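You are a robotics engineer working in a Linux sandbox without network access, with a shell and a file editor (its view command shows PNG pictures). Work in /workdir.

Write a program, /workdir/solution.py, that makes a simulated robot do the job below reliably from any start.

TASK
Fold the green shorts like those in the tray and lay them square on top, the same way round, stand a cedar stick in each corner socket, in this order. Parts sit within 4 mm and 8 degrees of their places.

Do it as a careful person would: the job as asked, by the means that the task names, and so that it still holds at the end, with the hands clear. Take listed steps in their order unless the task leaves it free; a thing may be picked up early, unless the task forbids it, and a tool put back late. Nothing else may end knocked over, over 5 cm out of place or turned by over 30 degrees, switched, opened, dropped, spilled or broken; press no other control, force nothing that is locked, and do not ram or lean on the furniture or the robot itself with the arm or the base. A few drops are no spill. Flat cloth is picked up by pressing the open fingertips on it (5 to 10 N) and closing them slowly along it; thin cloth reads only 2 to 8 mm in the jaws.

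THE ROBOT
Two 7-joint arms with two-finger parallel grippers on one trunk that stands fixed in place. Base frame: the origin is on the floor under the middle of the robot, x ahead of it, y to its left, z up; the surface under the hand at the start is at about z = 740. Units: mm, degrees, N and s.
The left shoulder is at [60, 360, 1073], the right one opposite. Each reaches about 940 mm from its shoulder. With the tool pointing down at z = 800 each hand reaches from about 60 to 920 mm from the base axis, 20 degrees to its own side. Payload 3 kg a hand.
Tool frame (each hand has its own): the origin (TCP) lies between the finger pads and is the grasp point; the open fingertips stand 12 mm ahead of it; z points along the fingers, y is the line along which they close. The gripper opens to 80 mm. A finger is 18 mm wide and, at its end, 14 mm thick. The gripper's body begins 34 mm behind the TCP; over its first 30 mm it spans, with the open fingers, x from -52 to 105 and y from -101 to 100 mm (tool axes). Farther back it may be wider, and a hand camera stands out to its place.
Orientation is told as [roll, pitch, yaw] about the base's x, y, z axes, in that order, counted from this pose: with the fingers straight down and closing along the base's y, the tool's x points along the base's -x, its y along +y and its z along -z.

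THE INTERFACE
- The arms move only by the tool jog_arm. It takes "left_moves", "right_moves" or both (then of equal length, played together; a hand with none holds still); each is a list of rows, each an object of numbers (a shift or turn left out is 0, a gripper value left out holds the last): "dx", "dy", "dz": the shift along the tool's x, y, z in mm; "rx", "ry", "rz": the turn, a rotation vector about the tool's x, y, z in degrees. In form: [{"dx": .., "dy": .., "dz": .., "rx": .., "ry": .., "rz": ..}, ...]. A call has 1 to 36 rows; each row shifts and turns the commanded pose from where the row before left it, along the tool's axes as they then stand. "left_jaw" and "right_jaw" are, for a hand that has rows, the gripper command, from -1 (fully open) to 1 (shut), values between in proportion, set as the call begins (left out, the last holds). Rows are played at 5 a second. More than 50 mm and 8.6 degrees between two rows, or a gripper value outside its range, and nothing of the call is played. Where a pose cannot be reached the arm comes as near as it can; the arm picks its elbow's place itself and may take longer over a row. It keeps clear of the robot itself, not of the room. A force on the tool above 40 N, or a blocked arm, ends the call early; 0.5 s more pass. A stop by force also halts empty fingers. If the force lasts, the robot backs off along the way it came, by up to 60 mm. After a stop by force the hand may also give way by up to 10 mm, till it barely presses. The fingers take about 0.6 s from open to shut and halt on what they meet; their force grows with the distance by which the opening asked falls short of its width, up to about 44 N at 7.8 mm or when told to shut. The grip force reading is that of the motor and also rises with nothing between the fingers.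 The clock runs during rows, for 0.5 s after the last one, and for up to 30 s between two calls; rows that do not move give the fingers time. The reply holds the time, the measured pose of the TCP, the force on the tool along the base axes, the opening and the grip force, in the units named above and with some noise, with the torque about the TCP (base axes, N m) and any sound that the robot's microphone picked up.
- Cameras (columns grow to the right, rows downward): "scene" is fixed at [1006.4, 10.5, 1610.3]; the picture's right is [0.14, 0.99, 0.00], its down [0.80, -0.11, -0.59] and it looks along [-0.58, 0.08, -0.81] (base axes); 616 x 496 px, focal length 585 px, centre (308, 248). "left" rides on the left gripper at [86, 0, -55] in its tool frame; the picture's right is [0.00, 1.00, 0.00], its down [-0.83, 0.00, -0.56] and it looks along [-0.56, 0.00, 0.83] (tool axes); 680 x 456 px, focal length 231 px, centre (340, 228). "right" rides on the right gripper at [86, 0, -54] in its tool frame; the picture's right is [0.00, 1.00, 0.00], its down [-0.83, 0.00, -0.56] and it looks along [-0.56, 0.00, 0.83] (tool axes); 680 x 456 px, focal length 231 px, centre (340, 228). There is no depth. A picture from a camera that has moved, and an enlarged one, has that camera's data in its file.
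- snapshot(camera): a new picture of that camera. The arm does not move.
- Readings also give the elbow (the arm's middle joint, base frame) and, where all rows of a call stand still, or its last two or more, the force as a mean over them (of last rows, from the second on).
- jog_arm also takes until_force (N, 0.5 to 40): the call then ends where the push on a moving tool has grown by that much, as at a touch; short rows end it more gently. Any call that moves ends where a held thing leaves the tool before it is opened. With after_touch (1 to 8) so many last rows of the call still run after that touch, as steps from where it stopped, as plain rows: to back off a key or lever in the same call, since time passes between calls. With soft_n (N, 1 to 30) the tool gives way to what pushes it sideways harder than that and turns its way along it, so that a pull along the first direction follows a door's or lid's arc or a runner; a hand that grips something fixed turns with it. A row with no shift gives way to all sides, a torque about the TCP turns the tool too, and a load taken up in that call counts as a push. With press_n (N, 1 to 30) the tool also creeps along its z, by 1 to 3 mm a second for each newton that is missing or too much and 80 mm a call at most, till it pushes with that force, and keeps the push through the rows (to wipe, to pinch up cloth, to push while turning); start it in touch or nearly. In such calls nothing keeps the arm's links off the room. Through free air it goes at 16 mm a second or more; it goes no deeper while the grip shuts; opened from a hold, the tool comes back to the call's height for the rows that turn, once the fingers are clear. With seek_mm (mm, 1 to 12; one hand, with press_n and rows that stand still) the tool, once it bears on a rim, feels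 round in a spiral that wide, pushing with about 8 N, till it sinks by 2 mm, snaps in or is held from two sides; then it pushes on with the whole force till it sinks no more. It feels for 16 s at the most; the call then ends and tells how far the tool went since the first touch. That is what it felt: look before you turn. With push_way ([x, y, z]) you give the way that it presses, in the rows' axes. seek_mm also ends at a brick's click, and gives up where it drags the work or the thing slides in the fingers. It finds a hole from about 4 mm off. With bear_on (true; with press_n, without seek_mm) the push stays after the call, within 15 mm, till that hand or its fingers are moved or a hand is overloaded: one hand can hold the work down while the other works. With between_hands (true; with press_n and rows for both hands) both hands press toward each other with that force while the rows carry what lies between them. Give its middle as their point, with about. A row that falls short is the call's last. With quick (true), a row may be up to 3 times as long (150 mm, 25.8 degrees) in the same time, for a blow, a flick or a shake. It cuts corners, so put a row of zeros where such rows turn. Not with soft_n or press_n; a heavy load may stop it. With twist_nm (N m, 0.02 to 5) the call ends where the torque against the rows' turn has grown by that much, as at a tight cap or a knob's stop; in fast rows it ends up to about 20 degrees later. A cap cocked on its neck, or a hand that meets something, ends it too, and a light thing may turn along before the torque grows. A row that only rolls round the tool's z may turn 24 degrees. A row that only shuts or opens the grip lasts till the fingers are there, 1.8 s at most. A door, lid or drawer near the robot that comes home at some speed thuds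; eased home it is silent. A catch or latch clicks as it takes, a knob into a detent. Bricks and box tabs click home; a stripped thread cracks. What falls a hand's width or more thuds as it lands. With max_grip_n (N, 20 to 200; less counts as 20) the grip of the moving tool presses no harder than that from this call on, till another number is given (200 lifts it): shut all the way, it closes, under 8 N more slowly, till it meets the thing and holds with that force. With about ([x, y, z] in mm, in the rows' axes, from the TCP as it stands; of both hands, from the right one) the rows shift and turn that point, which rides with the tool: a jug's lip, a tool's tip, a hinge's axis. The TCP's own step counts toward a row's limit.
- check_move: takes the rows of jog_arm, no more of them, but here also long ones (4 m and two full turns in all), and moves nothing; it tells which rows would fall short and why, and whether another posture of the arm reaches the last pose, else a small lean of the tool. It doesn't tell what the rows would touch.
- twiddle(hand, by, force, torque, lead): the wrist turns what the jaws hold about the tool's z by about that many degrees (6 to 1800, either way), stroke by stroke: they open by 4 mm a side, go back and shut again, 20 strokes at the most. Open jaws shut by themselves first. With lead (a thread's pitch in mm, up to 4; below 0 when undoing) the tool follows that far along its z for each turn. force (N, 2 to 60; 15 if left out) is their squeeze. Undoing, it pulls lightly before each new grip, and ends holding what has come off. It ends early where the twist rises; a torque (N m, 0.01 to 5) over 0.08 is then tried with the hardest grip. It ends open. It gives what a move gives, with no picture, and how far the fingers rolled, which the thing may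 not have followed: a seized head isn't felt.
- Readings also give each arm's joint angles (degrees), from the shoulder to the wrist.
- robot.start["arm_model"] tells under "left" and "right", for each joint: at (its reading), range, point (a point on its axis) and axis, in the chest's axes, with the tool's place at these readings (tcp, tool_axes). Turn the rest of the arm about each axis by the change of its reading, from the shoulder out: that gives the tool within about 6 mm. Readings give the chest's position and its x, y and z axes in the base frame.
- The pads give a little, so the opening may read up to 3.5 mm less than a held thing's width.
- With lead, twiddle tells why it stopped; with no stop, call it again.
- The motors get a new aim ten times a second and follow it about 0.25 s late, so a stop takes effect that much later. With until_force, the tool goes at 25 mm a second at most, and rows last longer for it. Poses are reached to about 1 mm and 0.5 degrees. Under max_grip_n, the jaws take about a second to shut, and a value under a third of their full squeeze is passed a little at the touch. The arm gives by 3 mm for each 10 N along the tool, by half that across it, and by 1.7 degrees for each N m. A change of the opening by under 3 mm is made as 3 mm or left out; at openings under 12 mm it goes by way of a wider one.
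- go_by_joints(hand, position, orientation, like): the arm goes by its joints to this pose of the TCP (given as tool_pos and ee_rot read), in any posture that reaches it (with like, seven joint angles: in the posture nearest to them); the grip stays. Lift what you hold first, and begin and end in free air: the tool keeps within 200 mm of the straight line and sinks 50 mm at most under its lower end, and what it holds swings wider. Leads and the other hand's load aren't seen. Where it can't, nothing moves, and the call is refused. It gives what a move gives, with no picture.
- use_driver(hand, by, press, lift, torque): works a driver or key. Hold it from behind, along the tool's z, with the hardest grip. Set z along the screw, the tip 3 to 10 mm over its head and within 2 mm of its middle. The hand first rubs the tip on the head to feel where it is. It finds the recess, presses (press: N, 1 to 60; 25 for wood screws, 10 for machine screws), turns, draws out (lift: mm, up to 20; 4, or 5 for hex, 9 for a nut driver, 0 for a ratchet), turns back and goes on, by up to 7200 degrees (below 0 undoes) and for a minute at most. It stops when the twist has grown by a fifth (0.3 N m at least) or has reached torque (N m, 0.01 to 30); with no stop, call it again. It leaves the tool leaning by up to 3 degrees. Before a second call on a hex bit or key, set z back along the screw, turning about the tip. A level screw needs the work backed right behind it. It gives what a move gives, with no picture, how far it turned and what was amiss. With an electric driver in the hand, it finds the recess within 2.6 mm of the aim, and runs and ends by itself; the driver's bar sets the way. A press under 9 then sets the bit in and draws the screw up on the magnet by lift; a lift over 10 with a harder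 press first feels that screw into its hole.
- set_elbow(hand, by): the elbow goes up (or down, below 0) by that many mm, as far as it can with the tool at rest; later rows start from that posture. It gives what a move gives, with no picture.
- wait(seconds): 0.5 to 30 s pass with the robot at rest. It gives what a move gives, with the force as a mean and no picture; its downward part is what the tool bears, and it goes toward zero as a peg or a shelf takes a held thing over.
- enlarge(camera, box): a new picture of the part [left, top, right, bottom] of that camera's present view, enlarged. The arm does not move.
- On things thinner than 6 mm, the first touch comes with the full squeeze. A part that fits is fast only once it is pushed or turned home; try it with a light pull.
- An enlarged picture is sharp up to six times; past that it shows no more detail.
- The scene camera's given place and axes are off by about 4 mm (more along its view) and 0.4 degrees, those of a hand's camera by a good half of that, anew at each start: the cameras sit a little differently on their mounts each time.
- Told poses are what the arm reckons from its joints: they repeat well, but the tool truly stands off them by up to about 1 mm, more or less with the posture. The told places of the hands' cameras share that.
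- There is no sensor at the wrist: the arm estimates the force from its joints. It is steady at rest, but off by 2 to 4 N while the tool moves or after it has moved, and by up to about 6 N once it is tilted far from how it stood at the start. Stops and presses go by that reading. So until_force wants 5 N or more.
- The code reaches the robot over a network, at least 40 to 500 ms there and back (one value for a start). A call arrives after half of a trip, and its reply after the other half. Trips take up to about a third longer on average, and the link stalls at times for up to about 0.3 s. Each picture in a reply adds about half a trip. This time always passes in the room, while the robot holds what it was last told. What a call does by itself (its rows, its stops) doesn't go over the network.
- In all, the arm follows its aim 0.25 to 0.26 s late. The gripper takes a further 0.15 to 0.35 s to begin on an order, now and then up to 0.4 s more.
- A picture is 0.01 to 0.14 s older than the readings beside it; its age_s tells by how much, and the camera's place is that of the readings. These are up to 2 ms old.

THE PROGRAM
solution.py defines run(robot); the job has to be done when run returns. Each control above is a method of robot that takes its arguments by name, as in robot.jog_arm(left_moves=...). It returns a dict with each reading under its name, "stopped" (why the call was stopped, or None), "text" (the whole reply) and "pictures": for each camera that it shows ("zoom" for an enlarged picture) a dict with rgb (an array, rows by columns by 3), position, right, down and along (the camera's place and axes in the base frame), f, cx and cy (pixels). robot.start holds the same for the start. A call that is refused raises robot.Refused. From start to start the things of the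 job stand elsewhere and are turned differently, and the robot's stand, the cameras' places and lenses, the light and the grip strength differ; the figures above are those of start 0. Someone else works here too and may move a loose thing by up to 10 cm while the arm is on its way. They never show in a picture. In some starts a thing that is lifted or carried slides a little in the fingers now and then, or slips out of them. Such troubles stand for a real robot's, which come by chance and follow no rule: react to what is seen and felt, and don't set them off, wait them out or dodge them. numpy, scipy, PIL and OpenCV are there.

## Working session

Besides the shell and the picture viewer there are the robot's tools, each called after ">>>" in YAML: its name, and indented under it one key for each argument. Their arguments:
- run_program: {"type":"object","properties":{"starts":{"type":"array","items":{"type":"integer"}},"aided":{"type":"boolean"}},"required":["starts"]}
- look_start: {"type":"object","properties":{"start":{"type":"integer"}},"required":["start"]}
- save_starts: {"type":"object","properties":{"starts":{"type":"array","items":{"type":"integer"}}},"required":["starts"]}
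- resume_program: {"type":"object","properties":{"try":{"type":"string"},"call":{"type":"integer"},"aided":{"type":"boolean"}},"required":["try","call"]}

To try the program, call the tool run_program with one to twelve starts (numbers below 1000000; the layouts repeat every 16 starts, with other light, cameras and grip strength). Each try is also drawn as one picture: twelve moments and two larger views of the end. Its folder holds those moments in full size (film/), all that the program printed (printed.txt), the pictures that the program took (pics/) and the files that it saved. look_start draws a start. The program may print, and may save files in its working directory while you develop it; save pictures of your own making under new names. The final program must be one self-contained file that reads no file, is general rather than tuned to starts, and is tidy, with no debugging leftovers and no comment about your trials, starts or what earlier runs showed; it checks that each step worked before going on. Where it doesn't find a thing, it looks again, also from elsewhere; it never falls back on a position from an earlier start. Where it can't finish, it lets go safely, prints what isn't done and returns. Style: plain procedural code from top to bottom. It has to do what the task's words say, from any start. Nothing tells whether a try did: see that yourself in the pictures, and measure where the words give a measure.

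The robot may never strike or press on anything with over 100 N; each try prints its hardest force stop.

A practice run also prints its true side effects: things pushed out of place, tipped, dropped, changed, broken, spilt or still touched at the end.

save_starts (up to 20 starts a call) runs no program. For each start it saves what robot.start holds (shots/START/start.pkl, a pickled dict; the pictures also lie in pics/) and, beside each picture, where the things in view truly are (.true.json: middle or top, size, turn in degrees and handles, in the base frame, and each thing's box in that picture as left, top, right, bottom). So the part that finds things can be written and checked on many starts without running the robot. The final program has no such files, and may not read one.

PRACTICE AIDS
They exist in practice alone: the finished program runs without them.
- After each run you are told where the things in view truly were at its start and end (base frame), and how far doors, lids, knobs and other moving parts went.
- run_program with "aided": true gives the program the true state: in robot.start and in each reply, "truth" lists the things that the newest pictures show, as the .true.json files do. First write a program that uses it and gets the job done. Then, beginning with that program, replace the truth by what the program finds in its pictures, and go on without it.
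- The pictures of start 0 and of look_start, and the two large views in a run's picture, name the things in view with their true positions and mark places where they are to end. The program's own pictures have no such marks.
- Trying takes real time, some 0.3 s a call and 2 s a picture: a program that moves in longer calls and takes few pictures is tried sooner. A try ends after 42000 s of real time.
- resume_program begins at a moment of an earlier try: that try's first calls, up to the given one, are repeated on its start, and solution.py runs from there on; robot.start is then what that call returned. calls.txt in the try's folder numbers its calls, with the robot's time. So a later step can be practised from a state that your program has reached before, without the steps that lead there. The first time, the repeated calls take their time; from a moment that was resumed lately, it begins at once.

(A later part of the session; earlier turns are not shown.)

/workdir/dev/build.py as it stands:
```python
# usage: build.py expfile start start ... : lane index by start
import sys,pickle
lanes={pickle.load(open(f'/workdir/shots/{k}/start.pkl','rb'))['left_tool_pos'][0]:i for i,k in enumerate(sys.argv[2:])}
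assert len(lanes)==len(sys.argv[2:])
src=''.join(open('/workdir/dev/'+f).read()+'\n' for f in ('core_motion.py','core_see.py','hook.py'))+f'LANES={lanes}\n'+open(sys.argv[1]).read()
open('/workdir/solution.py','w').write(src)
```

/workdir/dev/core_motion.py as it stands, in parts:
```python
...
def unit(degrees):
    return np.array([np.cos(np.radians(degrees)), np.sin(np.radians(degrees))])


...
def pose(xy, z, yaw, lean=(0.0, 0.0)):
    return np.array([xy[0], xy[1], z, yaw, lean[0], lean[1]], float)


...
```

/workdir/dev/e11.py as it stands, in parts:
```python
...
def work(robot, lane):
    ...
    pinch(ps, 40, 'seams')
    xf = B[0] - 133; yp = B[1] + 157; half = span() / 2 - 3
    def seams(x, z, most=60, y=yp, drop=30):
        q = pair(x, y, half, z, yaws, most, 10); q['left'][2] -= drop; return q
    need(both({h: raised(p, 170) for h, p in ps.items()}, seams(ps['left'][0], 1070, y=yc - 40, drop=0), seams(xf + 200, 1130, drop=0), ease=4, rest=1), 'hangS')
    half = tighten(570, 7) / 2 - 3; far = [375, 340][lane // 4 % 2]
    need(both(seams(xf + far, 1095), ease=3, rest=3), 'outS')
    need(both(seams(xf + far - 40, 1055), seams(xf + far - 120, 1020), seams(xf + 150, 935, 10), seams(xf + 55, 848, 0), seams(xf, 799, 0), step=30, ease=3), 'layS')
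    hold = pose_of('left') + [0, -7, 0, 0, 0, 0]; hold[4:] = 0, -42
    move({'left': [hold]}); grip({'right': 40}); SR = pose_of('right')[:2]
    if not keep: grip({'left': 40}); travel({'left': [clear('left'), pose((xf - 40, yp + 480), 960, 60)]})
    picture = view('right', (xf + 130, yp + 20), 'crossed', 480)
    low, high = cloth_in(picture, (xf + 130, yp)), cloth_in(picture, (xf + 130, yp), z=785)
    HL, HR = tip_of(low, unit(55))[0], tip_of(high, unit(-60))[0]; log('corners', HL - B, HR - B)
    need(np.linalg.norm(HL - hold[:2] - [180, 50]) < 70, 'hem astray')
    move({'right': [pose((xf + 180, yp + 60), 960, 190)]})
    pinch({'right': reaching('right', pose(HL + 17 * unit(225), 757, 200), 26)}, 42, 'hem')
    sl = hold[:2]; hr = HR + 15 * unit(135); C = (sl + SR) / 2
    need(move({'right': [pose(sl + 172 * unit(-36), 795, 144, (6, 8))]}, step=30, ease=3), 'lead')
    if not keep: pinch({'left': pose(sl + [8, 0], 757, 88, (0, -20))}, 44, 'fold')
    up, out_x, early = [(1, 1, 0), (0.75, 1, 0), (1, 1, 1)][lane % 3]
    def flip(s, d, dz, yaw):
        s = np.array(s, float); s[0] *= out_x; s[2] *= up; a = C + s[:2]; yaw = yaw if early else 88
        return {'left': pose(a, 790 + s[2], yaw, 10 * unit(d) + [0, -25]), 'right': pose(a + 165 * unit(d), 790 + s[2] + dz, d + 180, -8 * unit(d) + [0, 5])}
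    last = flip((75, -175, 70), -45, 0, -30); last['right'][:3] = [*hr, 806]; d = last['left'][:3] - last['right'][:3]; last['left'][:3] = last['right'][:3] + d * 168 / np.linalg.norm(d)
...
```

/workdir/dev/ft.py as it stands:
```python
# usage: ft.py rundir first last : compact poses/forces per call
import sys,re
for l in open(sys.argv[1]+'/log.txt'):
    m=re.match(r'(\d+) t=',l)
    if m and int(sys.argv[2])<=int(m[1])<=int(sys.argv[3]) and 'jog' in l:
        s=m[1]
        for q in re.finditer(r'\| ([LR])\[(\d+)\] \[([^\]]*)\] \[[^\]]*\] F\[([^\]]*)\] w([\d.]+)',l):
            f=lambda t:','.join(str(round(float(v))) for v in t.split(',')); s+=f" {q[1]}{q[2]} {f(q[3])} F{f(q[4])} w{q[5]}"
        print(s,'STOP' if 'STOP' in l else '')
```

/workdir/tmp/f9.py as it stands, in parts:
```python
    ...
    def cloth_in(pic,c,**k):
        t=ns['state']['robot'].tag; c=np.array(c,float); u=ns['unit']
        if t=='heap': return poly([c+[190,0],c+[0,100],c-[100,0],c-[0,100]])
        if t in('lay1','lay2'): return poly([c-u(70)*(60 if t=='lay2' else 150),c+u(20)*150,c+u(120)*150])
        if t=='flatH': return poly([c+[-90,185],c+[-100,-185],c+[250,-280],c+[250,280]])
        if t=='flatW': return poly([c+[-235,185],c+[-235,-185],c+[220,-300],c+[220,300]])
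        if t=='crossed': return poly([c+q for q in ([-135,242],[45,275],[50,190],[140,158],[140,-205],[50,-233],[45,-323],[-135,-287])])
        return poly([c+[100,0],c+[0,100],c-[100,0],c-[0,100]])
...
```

View /workdir/tmp/a.png

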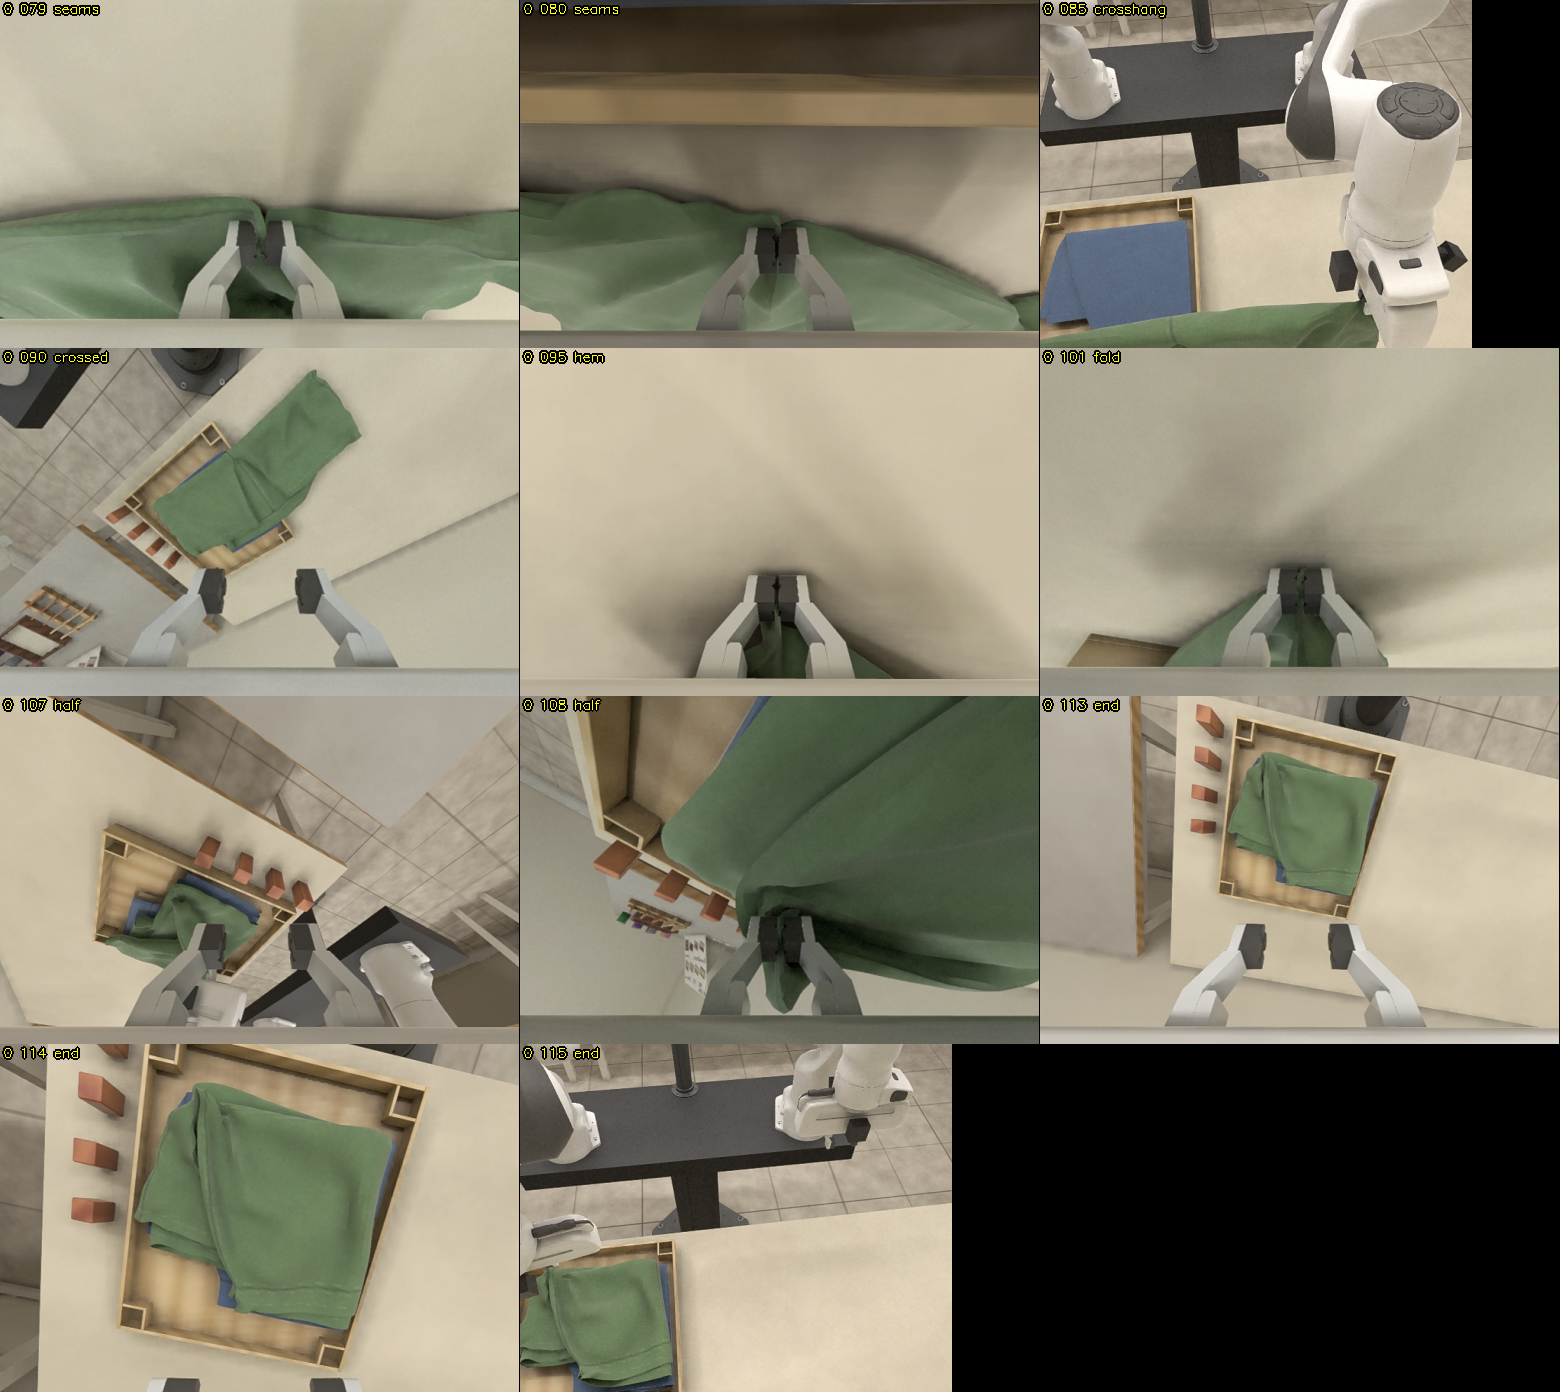

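```bash
cd /workdir; python - <<'E'
s=open('dev/e11.py').read()
s=s.replace("hold[4:] = 0, -42","hold[4:] = 14, -40")
s=s.replace("pose(HL + 17 * unit(225), 757, 200), 26)","pose(HL + 17 * unit(225), 757, 192), 26)")
open('dev/e11.py','w').write(s)
E
sed -i 's/\[45,275\],\[50,190\]/[50,290],[55,190]/' tmp/f9.py
python dev/build.py dev/e11.py 9 10 11 15 4 0 2 3 6 12 8 7; python tmp/f9.py 9 0 15
```

```text
start 9
 . heap . lay1 . h1   BYJOINTS right [542. 176. 999.] [-108.  -55.  133.   56.   34.   93.  -14.]
 . lay2 . h2 . flatHregrip right
 . regrip . flatH . waist . flatW . seams . crossed   CLOSE (10, 3) 4 [518.0, 176.0, 769.0] [685.9, 202.1, 757.0]
   CLOSE (10, 0) 4 [518.0, 176.0, 769.0] [685.9, 202.1, 757.0]
   CLOSE (10, 0) 5 [518.0, 176.0, 769.0] [685.9, 202.1, 757.0]
 . hem   CLOSE (11, 0) 3 [518.0, 176.0, 769.0] [685.9, 202.1, 787.0]
   CLOSE (17, 0) 9 [518.0, 176.0, 769.0] [657.2, 74.9, 795.0]
 . half . endrel [[-148, 449, -37], [-163, 589, -37], [-188, 558, -5], [-170, 521, -28]] [-166, 628, -27] 818.0
 . smoothrel [[-148, 449, -37], [-163, 589, -37], [-188, 558, -5], [-170, 521, -28]] [-166, 628, -27] 818.0
246.0
start 0
 . heap . lay1 . h1 . lay2 . h2   BYJOINTS right [ 480. -300. 1000.] [-113.   29.  122.  146.  -30.   55.  -29.]
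 . flatHregrip right
 . regrip . flatH . waist . flatW . seams . crossed   CLOSE (10, 3) 4 [518.0, 176.0, 769.0] [685.9, 202.1, 757.0]
   CLOSE (10, 0) 4 [518.0, 176.0, 769.0] [685.9, 202.1, 757.0]
   CLOSE (10, 0) 5 [518.0, 176.0, 769.0] [685.9, 202.1, 757.0]
 . hem   CLOSE (11, 0) 3 [518.0, 176.0, 769.0] [685.9, 202.1, 787.0]
   CLOSE (17, 0) 9 [518.0, 176.0, 769.0] [657.2, 74.9, 795.0]
 . half . endrel [[24, 448, -37], [-6, 586, -37], [-28, 552, -5], [-6, 517, -28]] [-14, 624, -27] 818.0
 . smoothrel [[24, 448, -37], [-6, 586, -37], [-28, 552, -5], [-6, 517, -28]] [-14, 624, -27] 818.0
285.0
start 15
 . heap . lay1 . h1 . lay2 . h2 . flatHregrip right
   BYJOINTS right [490. 174. 847.] [-90. -53. 132.  92.  46.  56.  28.]
 . regrip . flatH . waist . flatW . seams . crossed . hem . fold . half . endrel [[-96, 444, -37], [-71, 583, -37], [-103, 560, -5], [-96, 520, -28]] [-63, 621, -27] 818.0
 . smoothrel [[-96, 444, -37], [-71, 583, -37], [-103, 560, -5], [-96, 520, -28]] [-63, 621, -27] 818.0
290.4
```

>>> run_program:
  starts: [9,10,11,15,4,0,2,3,6,12,8,7]
  aided: true

```text
start 9: the program ran to its end; ended at 135 s after 55 calls; force stops 1, the hardest at 40 N; side effects: wk store was pushed out of place; picture: runs/014_start9/film.png
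truly, at the start (base frame, mm): green shorts middle [463.0, 287.0, 765.0], its own corners (two of the hem, then the upper outer ends) [[503.0, 216.0, 741.0], [488.0, 356.0, 741.0], [463.0, 325.0, 773.0], [481.0, 288.0, 750.0]], the middle of its top edge [485.0, 395.0, 751.0], 25% lying open; cedar stick middle [282.0, -164.0, 771.0], turned -129.0 degrees; cedar stick middle [252.0, -71.0, 771.0], turned -87.0 degrees; cedar stick middle [262.0, 116.0, 771.0], turned -14.0 degrees; cedar stick middle [236.0, -267.0, 771.0], turned 46.0 degrees; folded blue shorts middle [536.0, -148.0, 770.0], turned -89.0 degrees; folded beige shorts middle [520.0, -159.0, 754.0], turned -91.0 degrees; storage tray middle [535.0, -150.0, 758.0], turned -90.0 degrees
truly, at the end (base frame, mm): green shorts middle [624.0, 283.0, 750.0], its own corners (two of the hem, then the upper outer ends) [[874.0, 178.0, 742.0], [748.0, 414.0, 741.0], [411.0, 449.0, 741.0], [445.0, 180.0, 742.0]], the middle of its top edge [443.0, 327.0, 742.0], 63% lying open; cedar stick middle [282.0, -164.0, 771.0], turned -129.0 degrees; cedar stick middle [252.0, -71.0, 771.0], turned -87.0 degrees; cedar stick middle [262.0, 116.0, 771.0], turned -14.0 degrees; cedar stick middle [236.0, -267.0, 771.0], turned 46.0 degrees; folded blue shorts middle [650.0, -232.0, 770.0], turned -89.0 degrees; folded beige shorts middle [635.0, -242.0, 754.0], turned -91.0 degrees; storage tray middle [650.0, -234.0, 758.0], turned -90.0 degrees
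FAILED not flat

start 10: the program ran to its end; ended at 186 s after 76 calls; force stops 0; side effects: wk shorts is still touched; picture: runs/014_start10/film.png
truly, at the start (base frame, mm): green shorts middle [623.0, 313.0, 765.0], its own corners (two of the hem, then the upper outer ends) [[670.0, 246.0, 741.0], [641.0, 384.0, 741.0], [619.0, 351.0, 773.0], [641.0, 316.0, 750.0]], the middle of its top edge [634.0, 423.0, 751.0], 25% lying open; cedar stick middle [354.0, -73.0, 771.0], turned 155.0 degrees; cedar stick middle [398.0, -181.0, 771.0], turned 17.0 degrees; cedar stick middle [371.0, -325.0, 771.0], turned 37.0 degrees; cedar stick middle [383.0, -127.0, 771.0], turned -107.0 degrees; folded blue shorts middle [636.0, -198.0, 770.0], turned -89.0 degrees; folded beige shorts middle [620.0, -209.0, 754.0], turned -91.0 degrees; storage tray middle [635.0, -200.0, 758.0], turned -90.0 degrees
truly, at the end (base frame, mm): green shorts middle [725.0, -211.0, 878.0], its own corners (two of the hem, then the upper outer ends) [[734.0, -415.0, 925.0], [762.0, 39.0, 743.0], [672.0, -54.0, 780.0], [629.0, -356.0, 884.0]], the middle of its top edge [676.0, -231.0, 784.0], 23% lying open; cedar stick middle [630.0, -458.0, 771.0], turned -180.0 degrees; cedar stick middle [398.0, -181.0, 771.0], turned 17.0 degrees; cedar stick middle [371.0, -325.0, 771.0], turned 37.0 degrees; cedar stick middle [383.0, -127.0, 771.0], turned -107.0 degrees; folded blue shorts middle [651.0, -231.0, 770.0], turned -89.0 degrees; folded beige shorts middle [636.0, -242.0, 754.0], turned -90.0 degrees; storage tray middle [651.0, -233.0, 758.0], turned -90.0 degrees
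FAILED lost in stretch

start 11: the program ran to its end; ended at 163 s after 66 calls; force stops 0; side effects: wk store was pushed out of place; picture: runs/014_start11/film.png
truly, at the start (base frame, mm): green shorts middle [556.0, 377.0, 765.0], its own corners (two of the hem, then the upper outer ends) [[611.0, 317.0, 741.0], [565.0, 450.0, 741.0], [547.0, 414.0, 773.0], [573.0, 382.0, 750.0]], the middle of its top edge [553.0, 487.0, 751.0], 25% lying open; cedar stick middle [308.0, -240.0, 771.0], turned 68.0 degrees; cedar stick middle [409.0, 78.0, 771.0], turned -10.0 degrees; cedar stick middle [332.0, -163.0, 771.0], turned -84.0 degrees; cedar stick middle [301.0, -25.0, 771.0], turned 142.0 degrees; folded blue shorts middle [586.0, -148.0, 770.0], turned -89.0 degrees; folded beige shorts middle [570.0, -159.0, 754.0], turned -91.0 degrees; storage tray middle [585.0, -150.0, 758.0], turned -90.0 degrees
truly, at the end (base frame, mm): green shorts middle [634.0, 270.0, 748.0], its own corners (two of the hem, then the upper outer ends) [[885.0, 128.0, 749.0], [842.0, 455.0, 760.0], [404.0, 457.0, 755.0], [415.0, 105.0, 744.0]], the middle of its top edge [420.0, 293.0, 742.0], 70% lying open; cedar stick middle [308.0, -240.0, 771.0], turned 68.0 degrees; cedar stick middle [631.0, -457.0, 771.0], turned 0.0 degrees; cedar stick middle [332.0, -163.0, 771.0], turned -84.0 degrees; cedar stick middle [301.0, -25.0, 771.0], turned 142.0 degrees; folded blue shorts middle [651.0, -232.0, 770.0], turned -89.0 degrees; folded beige shorts middle [635.0, -243.0, 754.0], turned -90.0 degrees; storage tray middle [650.0, -234.0, 758.0], turned -90.0 degrees
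FAILED not flat

start 15: the program ran to its end; ended at 257 s after 101 calls; force stops 0; side effects: wk store was pushed out of place; picture: runs/014_start15/film.png
truly, at the start (base frame, mm): green shorts middle [537.0, 290.0, 765.0], its own corners (two of the hem, then the upper outer ends) [[555.0, 211.0, 741.0], [580.0, 350.0, 741.0], [548.0, 327.0, 773.0], [555.0, 287.0, 750.0]], the middle of its top edge [588.0, 388.0, 751.0], 25% lying open; cedar stick middle [353.0, 115.0, 771.0], turned -119.0 degrees; cedar stick middle [356.0, 29.0, 771.0], turned 131.0 degrees; cedar stick middle [338.0, -95.0, 771.0], turned 128.0 degrees; cedar stick middle [396.0, -305.0, 771.0], turned 8.0 degrees; folded blue shorts middle [636.0, -148.0, 770.0], turned -89.0 degrees; folded beige shorts middle [620.0, -159.0, 754.0], turned -91.0 degrees; storage tray middle [635.0, -150.0, 758.0], turned -90.0 degrees
truly, at the end (base frame, mm): green shorts middle [657.0, -82.0, 772.0], its own corners (two of the hem, then the upper outer ends) [[716.0, -326.0, 780.0], [664.0, 222.0, 755.0], [778.0, 92.0, 745.0], [788.0, -235.0, 811.0]], the middle of its top edge [832.0, -57.0, 778.0], 57% lying open; cedar stick middle [488.0, -459.0, 771.0], turned -90.0 degrees; cedar stick middle [561.0, -457.0, 771.0], turned 90.0 degrees; cedar stick middle [631.0, -458.0, 771.0], turned 90.0 degrees; cedar stick middle [396.0, -305.0, 771.0], turned 7.0 degrees; folded blue shorts middle [649.0, -230.0, 770.0], turned -88.0 degrees; folded beige shorts middle [634.0, -240.0, 754.0], turned -90.0 degrees; storage tray middle [649.0, -232.0, 758.0], turned -89.0 degrees
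FAILED hem missed

start 4: the program ran to its end; ended at 284 s after 112 calls; force stops 0; side effects: wk shorts is still touched; picture: runs/014_start4/film.png
truly, at the start (base frame, mm): green shorts middle [672.0, 314.0, 765.0], its own corners (two of the hem, then the upper outer ends) [[681.0, 233.0, 741.0], [721.0, 369.0, 741.0], [686.0, 349.0, 773.0], [689.0, 308.0, 750.0]], the middle of its top edge [733.0, 405.0, 751.0], 25% lying open; cedar stick middle [413.0, -273.0, 771.0], turned 174.0 degrees; cedar stick middle [450.0, 24.0, 771.0], turned -94.0 degrees; cedar stick middle [431.0, -187.0, 771.0], turned -157.0 degrees; cedar stick middle [403.0, -97.0, 771.0], turned 63.0 degrees; folded blue shorts middle [686.0, -198.0, 770.0], turned -89.0 degrees; folded beige shorts middle [670.0, -209.0, 754.0], turned -91.0 degrees; storage tray middle [685.0, -200.0, 758.0], turned -90.0 degrees
truly, at the end (base frame, mm): green shorts middle [639.0, -101.0, 775.0], its own corners (two of the hem, then the upper outer ends) [[707.0, -271.0, 807.0], [694.0, 185.0, 749.0], [684.0, 45.0, 741.0], [762.0, -264.0, 784.0]], the middle of its top edge [790.0, -99.0, 781.0], 47% lying open; cedar stick middle [636.0, -457.0, 771.0], turned 180.0 degrees; cedar stick middle [428.0, -456.0, 771.0], turned -90.0 degrees; cedar stick middle [566.0, -456.0, 771.0], turned 180.0 degrees; cedar stick middle [496.0, -457.0, 771.0], turned 90.0 degrees; folded blue shorts middle [650.0, -233.0, 770.0], turned -89.0 degrees; folded beige shorts middle [635.0, -244.0, 754.0], turned -91.0 degrees; storage tray middle [650.0, -234.0, 758.0], turned -90.0 degrees
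regrip right
FAILED hem missed

start 0: the program ran to its end; ended at 322 s after 140 calls; force stops 1, the hardest at 40 N; side effects: wk store was pushed out of place; wk shorts is still touched; picture: runs/014_start0/film.png
truly, at the start (base frame, mm): green shorts middle [628.0, 281.0, 765.0], its own corners (two of the hem, then the upper outer ends) [[675.0, 215.0, 741.0], [645.0, 353.0, 741.0], [623.0, 319.0, 773.0], [645.0, 284.0, 750.0]], the middle of its top edge [637.0, 391.0, 751.0], 25% lying open; cedar stick middle [456.0, -48.0, 771.0], turned -107.0 degrees; cedar stick middle [465.0, -102.0, 771.0], turned -147.0 degrees; cedar stick middle [451.0, 175.0, 771.0], turned 14.0 degrees; cedar stick middle [491.0, -277.0, 771.0], turned 28.0 degrees; folded blue shorts middle [736.0, -148.0, 770.0], turned -89.0 degrees; folded beige shorts middle [720.0, -159.0, 754.0], turned -91.0 degrees; storage tray middle [735.0, -150.0, 758.0], turned -90.0 degrees
truly, at the end (base frame, mm): green shorts middle [630.0, -77.0, 770.0], its own corners (two of the hem, then the upper outer ends) [[691.0, 195.0, 741.0], [713.0, -396.0, 787.0], [771.0, -257.0, 789.0], [754.0, 111.0, 748.0]], the middle of its top edge [761.0, -66.0, 778.0], 54% lying open; folded blue shorts middle [650.0, -234.0, 770.0], turned -89.0 degrees; folded beige shorts middle [635.0, -245.0, 754.0], turned -91.0 degrees; storage tray middle [649.0, -236.0, 758.0], turned -90.0 degrees
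regrip right
retry regrip approach
FAILED hem missed

start 2: the program ran to its end; ended at 309 s after 128 calls; force stops 0; side effects: wk store was pushed out of place; wk shorts is still touched; picture: runs/014_start2/film.png
truly, at the start (base frame, mm): green shorts middle [731.0, 193.0, 765.0], its own corners (two of the hem, then the upper outer ends) [[780.0, 128.0, 741.0], [746.0, 266.0, 741.0], [726.0, 231.0, 773.0], [749.0, 197.0, 750.0]], the middle of its top edge [738.0, 303.0, 751.0], 25% lying open; cedar stick middle [549.0, 1.0, 771.0], turned 148.0 degrees; cedar stick middle [494.0, 10.0, 771.0], turned -130.0 degrees; cedar stick middle [478.0, -338.0, 771.0], turned -103.0 degrees; cedar stick middle [458.0, -260.0, 771.0], turned 73.0 degrees; folded blue shorts middle [736.0, -248.0, 770.0], turned -89.0 degrees; folded beige shorts middle [720.0, -259.0, 754.0], turned -91.0 degrees; storage tray middle [735.0, -250.0, 758.0], turned -90.0 degrees
truly, at the end (base frame, mm): green shorts middle [630.0, -82.0, 769.0], its own corners (two of the hem, then the upper outer ends) [[686.0, 228.0, 767.0], [689.0, -390.0, 782.0], [775.0, -272.0, 789.0], [764.0, 103.0, 755.0]], the middle of its top edge [772.0, -76.0, 779.0], 56% lying open; cedar stick middle [545.0, -474.0, 771.0], turned 180.0 degrees; cedar stick middle [686.0, -472.0, 771.0], turned -90.0 degrees; cedar stick middle [616.0, -473.0, 771.0], turned 90.0 degrees; folded blue shorts middle [651.0, -231.0, 770.0], turned -89.0 degrees; folded beige shorts middle [635.0, -242.0, 754.0], turned -90.0 degrees; storage tray middle [650.0, -233.0, 758.0], turned -90.0 degrees
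retry bunched
FAILED hem approach

start 3: the program ran to its end; ended at 184 s after 77 calls; force stops 0; side effects: wk store was pushed out of place; wk shorts is still touched; picture: runs/014_start3/film.png
truly, at the start (base frame, mm): green shorts middle [689.0, 146.0, 765.0], its own corners (two of the hem, then the upper outer ends) [[697.0, 65.0, 741.0], [740.0, 199.0, 741.0], [705.0, 181.0, 773.0], [706.0, 140.0, 750.0]], the middle of its top edge [753.0, 236.0, 751.0], 25% lying open; cedar stick middle [588.0, 4.0, 771.0], turned 108.0 degrees; cedar stick middle [444.0, -179.0, 771.0], turned -70.0 degrees; cedar stick middle [477.0, -462.0, 771.0], turned 144.0 degrees; cedar stick middle [498.0, -401.0, 771.0], turned -67.0 degrees; folded blue shorts middle [736.0, -298.0, 770.0], turned -89.0 degrees; folded beige shorts middle [720.0, -309.0, 754.0], turned -91.0 degrees; storage tray middle [735.0, -300.0, 758.0], turned -90.0 degrees
truly, at the end (base frame, mm): green shorts middle [770.0, 77.0, 956.0], its own corners (two of the hem, then the upper outer ends) [[858.0, 98.0, 819.0], [822.0, 104.0, 742.0], [642.0, 100.0, 962.0], [745.0, 51.0, 1240.0]], the middle of its top edge [700.0, 57.0, 1048.0], 11% lying open; cedar stick middle [474.0, -523.0, 771.0], turned 90.0 degrees; cedar stick middle [544.0, -523.0, 771.0], turned -90.0 degrees; cedar stick middle [686.0, -522.0, 771.0], turned 180.0 degrees; cedar stick middle [616.0, -522.0, 771.0], turned -90.0 degrees
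FAILED lost in stretch

start 6: the program ran to its end; ended at 317 s after 129 calls; force stops 0; side effects: wk store was pushed out of place; picture: runs/014_start6/film.png
truly, at the start (base frame, mm): green shorts middle [744.0, 178.0, 765.0], its own corners (two of the hem, then the upper outer ends) [[739.0, 97.0, 741.0], [803.0, 223.0, 741.0], [765.0, 211.0, 773.0], [760.0, 170.0, 750.0]], the middle of its top edge [821.0, 257.0, 751.0], 25% lying open; cedar stick middle [514.0, -158.0, 771.0], turned -68.0 degrees; cedar stick middle [526.0, -476.0, 771.0], turned -129.0 degrees; cedar stick middle [543.0, -237.0, 771.0], turned 85.0 degrees; cedar stick middle [542.0, -392.0, 771.0], turned 163.0 degrees; folded blue shorts middle [786.0, -298.0, 770.0], turned -89.0 degrees; folded beige shorts middle [770.0, -309.0, 754.0], turned -91.0 degrees; storage tray middle [785.0, -300.0, 758.0], turned -90.0 degrees
truly, at the end (base frame, mm): green shorts middle [634.0, -224.0, 789.0], its own corners (two of the hem, then the upper outer ends) [[693.0, -410.0, 785.0], [673.0, -404.0, 783.0], [778.0, -266.0, 803.0], [771.0, -268.0, 789.0]], the middle of its top edge [785.0, -96.0, 782.0], 30% lying open; cedar stick middle [524.0, -522.0, 771.0], turned -90.0 degrees; cedar stick middle [735.0, -523.0, 771.0], turned -90.0 degrees; cedar stick middle [596.0, -521.0, 771.0], turned 90.0 degrees; cedar stick middle [665.0, -522.0, 771.0], turned 180.0 degrees; folded blue shorts middle [653.0, -235.0, 770.0], turned -89.0 degrees; folded beige shorts middle [637.0, -246.0, 754.0], turned -91.0 degrees; storage tray middle [650.0, -237.0, 758.0], turned -90.0 degrees
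regrip right
rel [[42, -177, 7], [23, -171, 5], [5, 99, 40], [121, -29, 14]] [131, 142, 4] 832.0
rel [[42, -177, 7], [22, -171, 5], [127, -33, 25], [120, -35, 11]] [134, 137, 4] 823.0

start 12: the program ran to its end; ended at 239 s after 104 calls; force stops 0; side effects: wk store was pushed out of place; wk shorts is still touched; picture: runs/014_start12/film.png
truly, at the start (base frame, mm): green shorts middle [681.0, 309.0, 765.0], its own corners (two of the hem, then the upper outer ends) [[699.0, 230.0, 741.0], [724.0, 369.0, 741.0], [692.0, 346.0, 773.0], [699.0, 306.0, 750.0]], the middle of its top edge [732.0, 407.0, 751.0], 25% lying open; cedar stick middle [536.0, -179.0, 771.0], turned -34.0 degrees; cedar stick middle [495.0, -247.0, 771.0], turned 117.0 degrees; cedar stick middle [534.0, -57.0, 771.0], turned 56.0 degrees; cedar stick middle [490.0, 107.0, 771.0], turned 56.0 degrees; folded blue shorts middle [786.0, -98.0, 770.0], turned -89.0 degrees; folded beige shorts middle [770.0, -109.0, 754.0], turned -91.0 degrees; storage tray middle [785.0, -100.0, 758.0], turned -90.0 degrees
truly, at the end (base frame, mm): green shorts middle [632.0, -70.0, 770.0], its own corners (two of the hem, then the upper outer ends) [[717.0, -366.0, 795.0], [684.0, 228.0, 761.0], [764.0, 110.0, 741.0], [765.0, -250.0, 804.0]], the middle of its top edge [776.0, -64.0, 778.0], 56% lying open; cedar stick middle [667.0, -458.0, 771.0], turned 0.0 degrees; cedar stick middle [735.0, -457.0, 771.0], turned 90.0 degrees; cedar stick middle [595.0, -458.0, 771.0], turned 90.0 degrees; cedar stick middle [526.0, -458.0, 771.0], turned 90.0 degrees; folded blue shorts middle [650.0, -234.0, 770.0], turned -90.0 degrees; storage tray middle [650.0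, -236.0, 758.0], turned -90.0 degrees
FAILED hem missed

start 8: the program ran to its end; ended at 169 s after 69 calls; force stops 0; side effects: wk cedar0 on the floor; wk store was pushed out of place; wk shorts is still touched; picture: runs/014_start8/film.png
truly, at the start (base frame, mm): green shorts middle [745.0, 306.0, 765.0], its own corners (two of the hem, then the upper outer ends) [[739.0, 225.0, 741.0], [804.0, 350.0, 741.0], [766.0, 338.0, 773.0], [760.0, 297.0, 750.0]], the middle of its top edge [823.0, 384.0, 751.0], 25% lying open; cedar stick middle [513.0, -78.0, 771.0], turned 128.0 degrees; cedar stick middle [545.0, -208.0, 771.0], turned 169.0 degrees; cedar stick middle [580.0, 100.0, 771.0], turned -113.0 degrees; cedar stick middle [539.0, -133.0, 771.0], turned 112.0 degrees; folded blue shorts middle [786.0, -198.0, 770.0], turned -89.0 degrees; folded beige shorts middle [770.0, -209.0, 754.0], turned -91.0 degrees; storage tray middle [785.0, -200.0, 758.0], turned -90.0 degrees
truly, at the end (base frame, mm): green shorts middle [754.0, 290.0, 751.0], its own corners (two of the hem, then the upper outer ends) [[780.0, 10.0, 741.0], [682.0, 577.0, 763.0], [572.0, 458.0, 781.0], [624.0, 140.0, 741.0]], the middle of its top edge [594.0, 279.0, 742.0], 56% lying open; folded blue shorts middle [650.0, -234.0, 770.0], turned -89.0 degrees; folded beige shorts middle [634.0, -245.0, 754.0], turned -91.0 degrees; storage tray middle [649.0, -236.0, 758.0], turned -90.0 degrees
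FAILED waist missed

start 7: the program ran to its end; ended at 300 s after 129 calls; force stops 1, the hardest at 52 N; side effects: wk store was pushed out of place; picture: runs/014_start7/film.png
truly, at the start (base frame, mm): green shorts middle [683.0, 333.0, 765.0], its own corners (two of the hem, then the upper outer ends) [[736.0, 272.0, 741.0], [694.0, 406.0, 741.0], [676.0, 371.0, 773.0], [701.0, 338.0, 750.0]], the middle of its top edge [684.0, 444.0, 751.0], 25% lying open; cedar stick middle [413.0, 158.0, 771.0], turned 158.0 degrees; cedar stick middle [412.0, -39.0, 771.0], turned -1.0 degrees; cedar stick middle [402.0, -188.0, 771.0], turned -20.0 degrees; cedar stick middle [409.0, -292.0, 771.0], turned 178.0 degrees; folded blue shorts middle [686.0, -98.0, 770.0], turned -89.0 degrees; folded beige shorts middle [670.0, -109.0, 754.0], turned -91.0 degrees; storage tray middle [685.0, -100.0, 758.0], turned -90.0 degrees
truly, at the end (base frame, mm): green shorts middle [632.0, -235.0, 790.0], its own corners (two of the hem, then the upper outer ends) [[677.0, -403.0, 778.0], [642.0, -416.0, 775.0], [780.0, -283.0, 812.0], [776.0, -273.0, 788.0]], the middle of its top edge [790.0, -100.0, 793.0], 30% lying open; cedar stick middle [427.0, -458.0, 771.0], turned -180.0 degrees; cedar stick middle [497.0, -457.0, 771.0], turned 0.0 degrees; cedar stick middle [568.0, -456.0, 771.0], turned 0.0 degrees; cedar stick middle [635.0, -457.0, 771.0], turned 180.0 degrees; folded blue shorts middle [650.0, -231.0, 770.0], turned -89.0 degrees; folded beige shorts middle [635.0, -242.0, 754.0], turned -90.0 degrees; storage tray middle [650.0, -233.0, 758.0], turned -90.0 degrees
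rel [[26, -170, 1], [-10, -180, -1], [124, -22, 46], [125, -37, 14]] [140, 142, 8] 833.0
rel [[26, -170, 0], [-9, -183, -3], [129, -50, 34], [125, -40, 10]] [139, 133, 15] 831.0
```

```bash
cd /workdir
python dev/sheet.py tmp/a.png 2 760 'end:1,smooth:1' runs/014_start6 runs/014_start7;  python dev/sheet.py tmp/b.png 4 420 'crossed:0,hem:0' runs/014_start{15,4,0,2,12,6,7}
```

```text
(no output)
```

View /workdir/tmp/a.png

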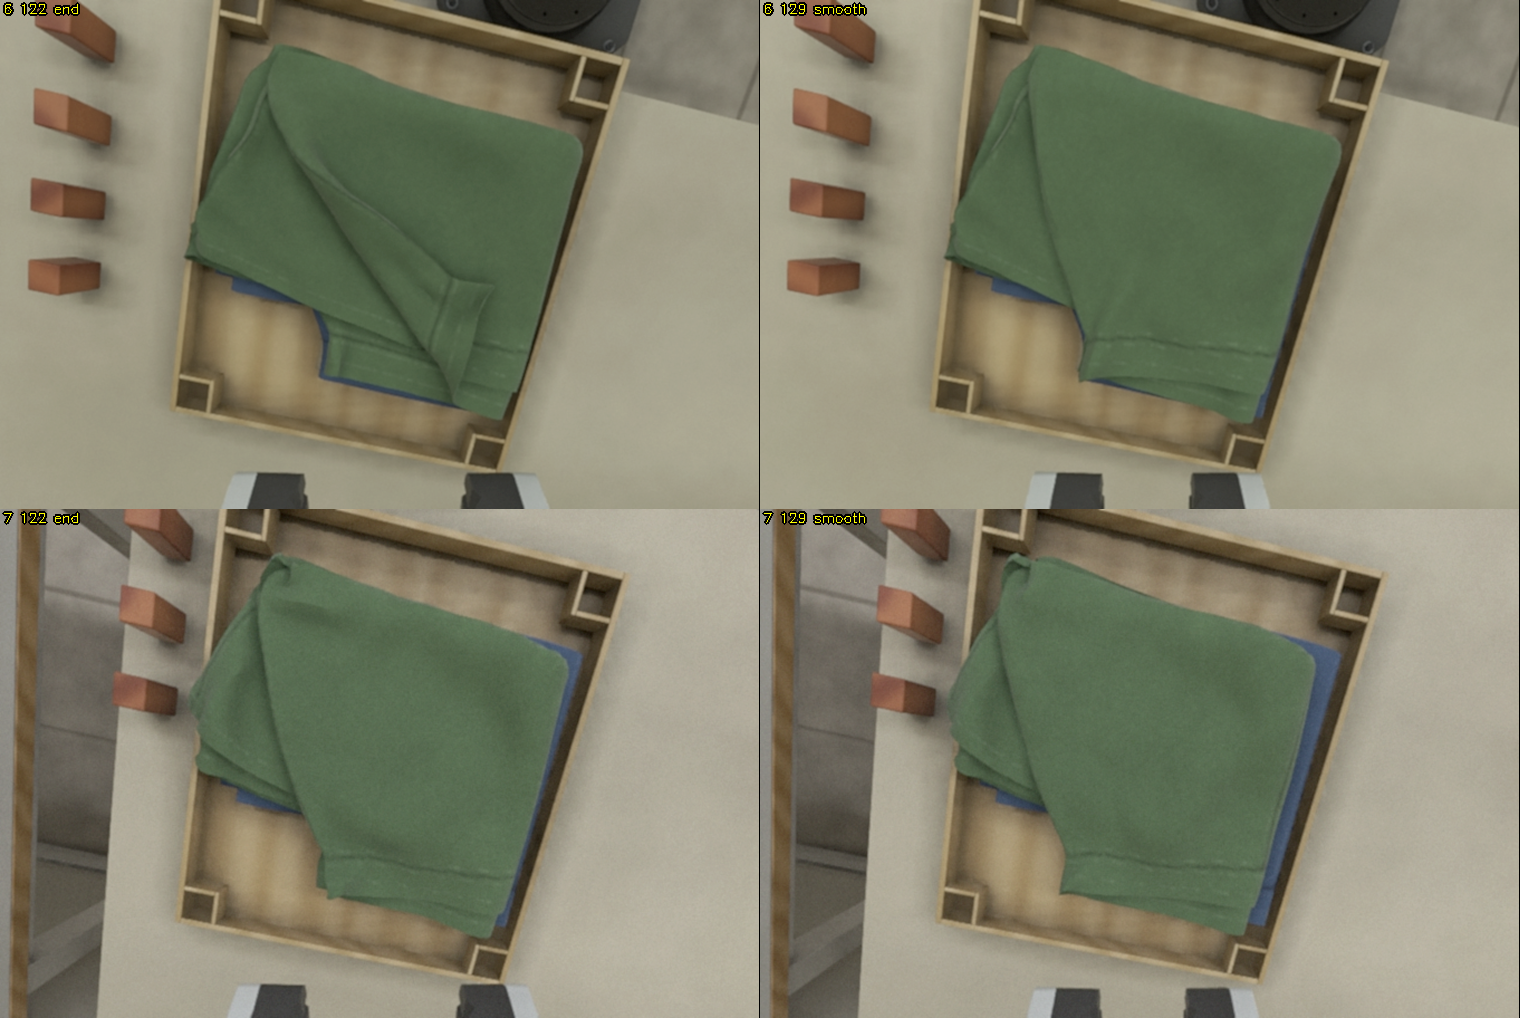

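View /workdir/tmp/b.png

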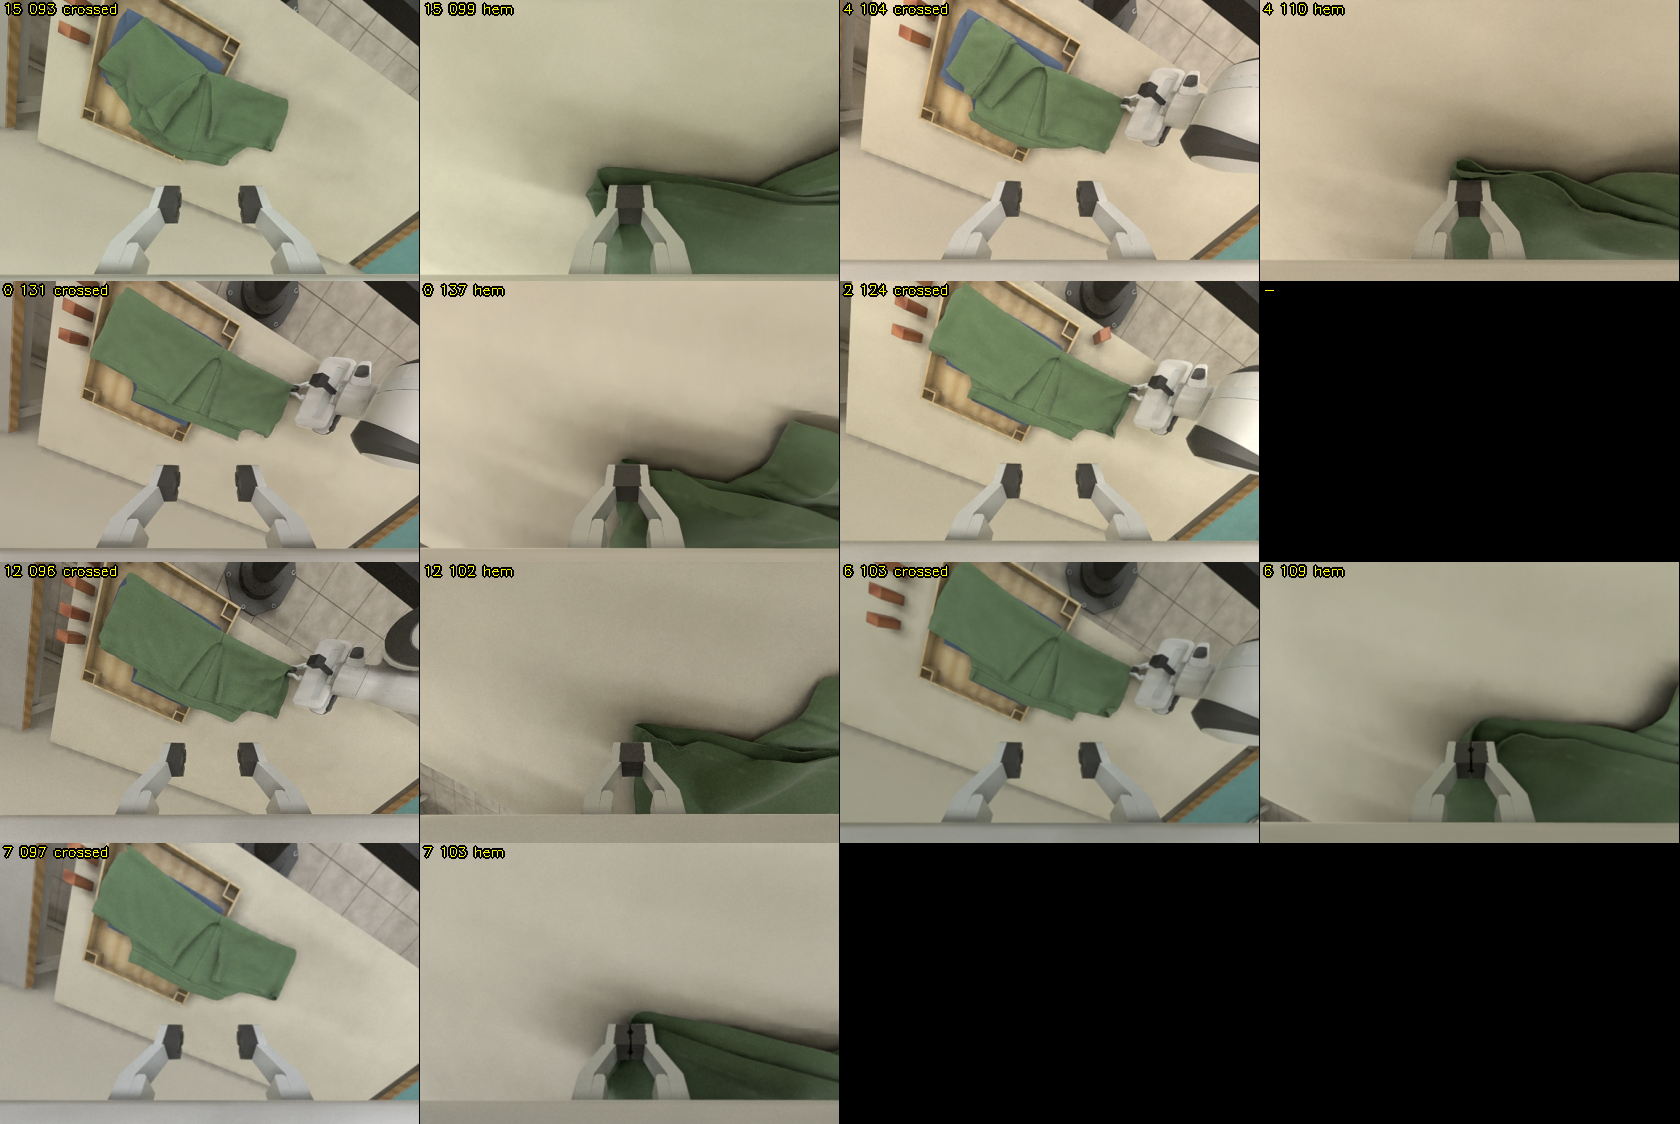

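```bash
cd /workdir; python dev/ft.py runs/014_start15 86 100; python dev/ft.py runs/014_start4 106 111; python dev/ft.py runs/014_start0 133 138; python dev/ft.py runs/014_start12 98 103;  python dev/ft.py runs/014_start2 124 128; python dev/ft.py runs/014_start6 105 121; python dev/ft.py runs/014_start7 99 121; grep -h '^#' runs/014_start{15,4,0,2,12,6,7}/log.txt | tr '\n' ' '
```

```text
86 L19 519,151,768 F2,-1,2 w3.8 R19 518,-300,799 F5,-1,-1 w2.9 
87 L7 519,144,769 F0,0,1 w3.5 
88 R1 518,-301,799 F-1,-1,-2 w40.0 
89 L1 518,143,768 F1,1,0 w39.7 
90 L11 478,404,961 F0,-1,-1 w39.7 
92 R12 649,-54,1146 F1,-3,-3 w40.0 
94 R22 698,-17,960 F2,-3,1 w40.0 
95 R8 661,202,847 F0,-3,-2 w42.9 
96 R4 661,200,761 F1,-2,7 w42.9 
97 R4 662,201,761 F-2,-3,7 w42.9 
98 R5 663,201,758 F0,-4,6 w0.0 
100 R3 662,201,783 F1,-1,-3 w0.0 
106 R7 676,170,847 F1,1,0 w42.8 
107 R4 678,171,766 F-1,1,-1 w42.8 
108 R4 677,172,765 F-1,2,0 w42.8 
109 R5 678,172,764 F-2,1,0 w0.0 
111 R3 677,172,794 F-1,2,-1 w0.0 
133 R7 686,195,847 F1,-3,2 w42.7 
134 R4 687,195,782 F1,0,2 w42.7 
135 R4 690,196,776 F0,-1,3 w42.7 
136 R5 690,197,775 F-1,-1,2 w0.0 
138 R3 690,196,805 F0,0,0 w0.0 
98 R8 671,226,847 F-2,0,1 w42.6 
99 R4 671,226,809 F0,0,4 w42.6 
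100 R4 672,227,805 F0,-2,4 w42.6 
101 R5 674,229,799 F2,-1,0 w0.0 
103 R3 674,229,828 F0,1,-1 w0.0 
125 R22 698,-16,960 F-1,-1,-1 w39.7 
126 R8 677,186,864 F-1,-1,0 w42.9 
105 R8 679,204,847 F0,0,1 w42.8 
106 R4 679,203,782 F0,0,0 w42.8 
107 R4 680,204,778 F2,0,2 w42.8 
108 R5 681,204,777 F0,1,1 w1.7 
110 R3 681,204,807 F0,-2,-1 w1.7 
111 R9 658,80,794 F0,1,0 w1.7 
112 L23 594,-256,858 F-1,0,1 w2.0 R23 679,-391,806 F0,2,0 w1.7 
113 R2 679,-393,797 F1,1,4 w1.7 
114 R1 679,-393,797 F1,-1,1 w35.7 
115 R8 640,-580,999 F2,2,-2 w35.7 
117 L12 517,-341,804 F2,2,1 w2.4 
118 L1 517,-341,804 F0,0,0 w36.0 
119 L18 479,299,1022 F0,-2,-1 w36.4 
120 R16 697,-224,1119 F2,1,1 w35.7 
99 R8 676,223,846 F0,-1,1 w42.8 
100 R4 676,225,764 F0,-2,12 w42.8 
101 R4 675,224,764 F2,1,10 w42.5 
102 R5 676,225,760 F1,0,6 w1.7 
104 R3 675,224,786 F0,-1,0 w1.7 
105 R9 657,86,795 F0,1,0 w1.7 
106 L8 525,188,848 F2,1,1 w43.9 
107 L4 526,188,756 F0,0,0 w43.9 
108 L4 526,186,755 F-2,2,6 w44.2 
109 L5 526,186,757 F3,-2,2 w3.4 STOP
111 L3 527,186,784 F1,0,1 w3.4 
112 L23 594,-255,859 F2,-4,-3 w3.1 R23 678,-386,806 F-2,5,2 w1.7 
113 R2 680,-387,798 F-6,8,6 w1.7 
114 R1 680,-387,798 F1,2,1 w35.7 
115 R8 640,-582,1000 F1,2,1 w35.7 
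117 L12 520,-354,806 F0,1,5 w3.1 
118 L1 520,-354,806 F0,0,0 w36.0 
119 L18 479,300,1017 F0,-1,1 w36.0 
120 R16 696,-223,1118 F0,-1,0 w35.7 
# span 608.3 # waist 318.8 135012 # span 294.0 # area 167564 # span 459.3 # corners [21.9, 445.8] [22.3, -147.4] # span 627.8 # waist 243.7 136088 # span 655.4 # waist 343.5 162704 # span 319.4 # area 171700 # span 447.8 # corners [38.1, 415.6] [24.1, -122.3] # span 623.0 # waist 402.0 102256 # REFUSED go_by_joints it found no way there; nothing moved # span 637.9 # waist 362.7 162676 # area 196884 # span 523.9 # corners [48.1, 439.6] [58.6, -165.2] # span 665.8 # span 673.1 # waist 363.8 189072 # area 202116 # span 534.8 # corners [34.1, 467.6] [40.6, -169.2] # REFUSED go_by_joints it found no way there; nothing moved # span 697.6 # waist 336.4 147604 # span 324.4 # area 194724 # span 522.8 # corners [31.2, 470.9] [69.9, -133.7] # span 614.1 # waist 218.6 140920 # span 655.1 # waist 356.3 147992 # area 191840 # span 536.8 # corners [39.6, 448.6] [37.9, -169.7] # span 636.3 # waist 359.2 173428 # area 202380 # span 545.9 # corners [35.6, 468.5] [38.6, -165.2] 
```

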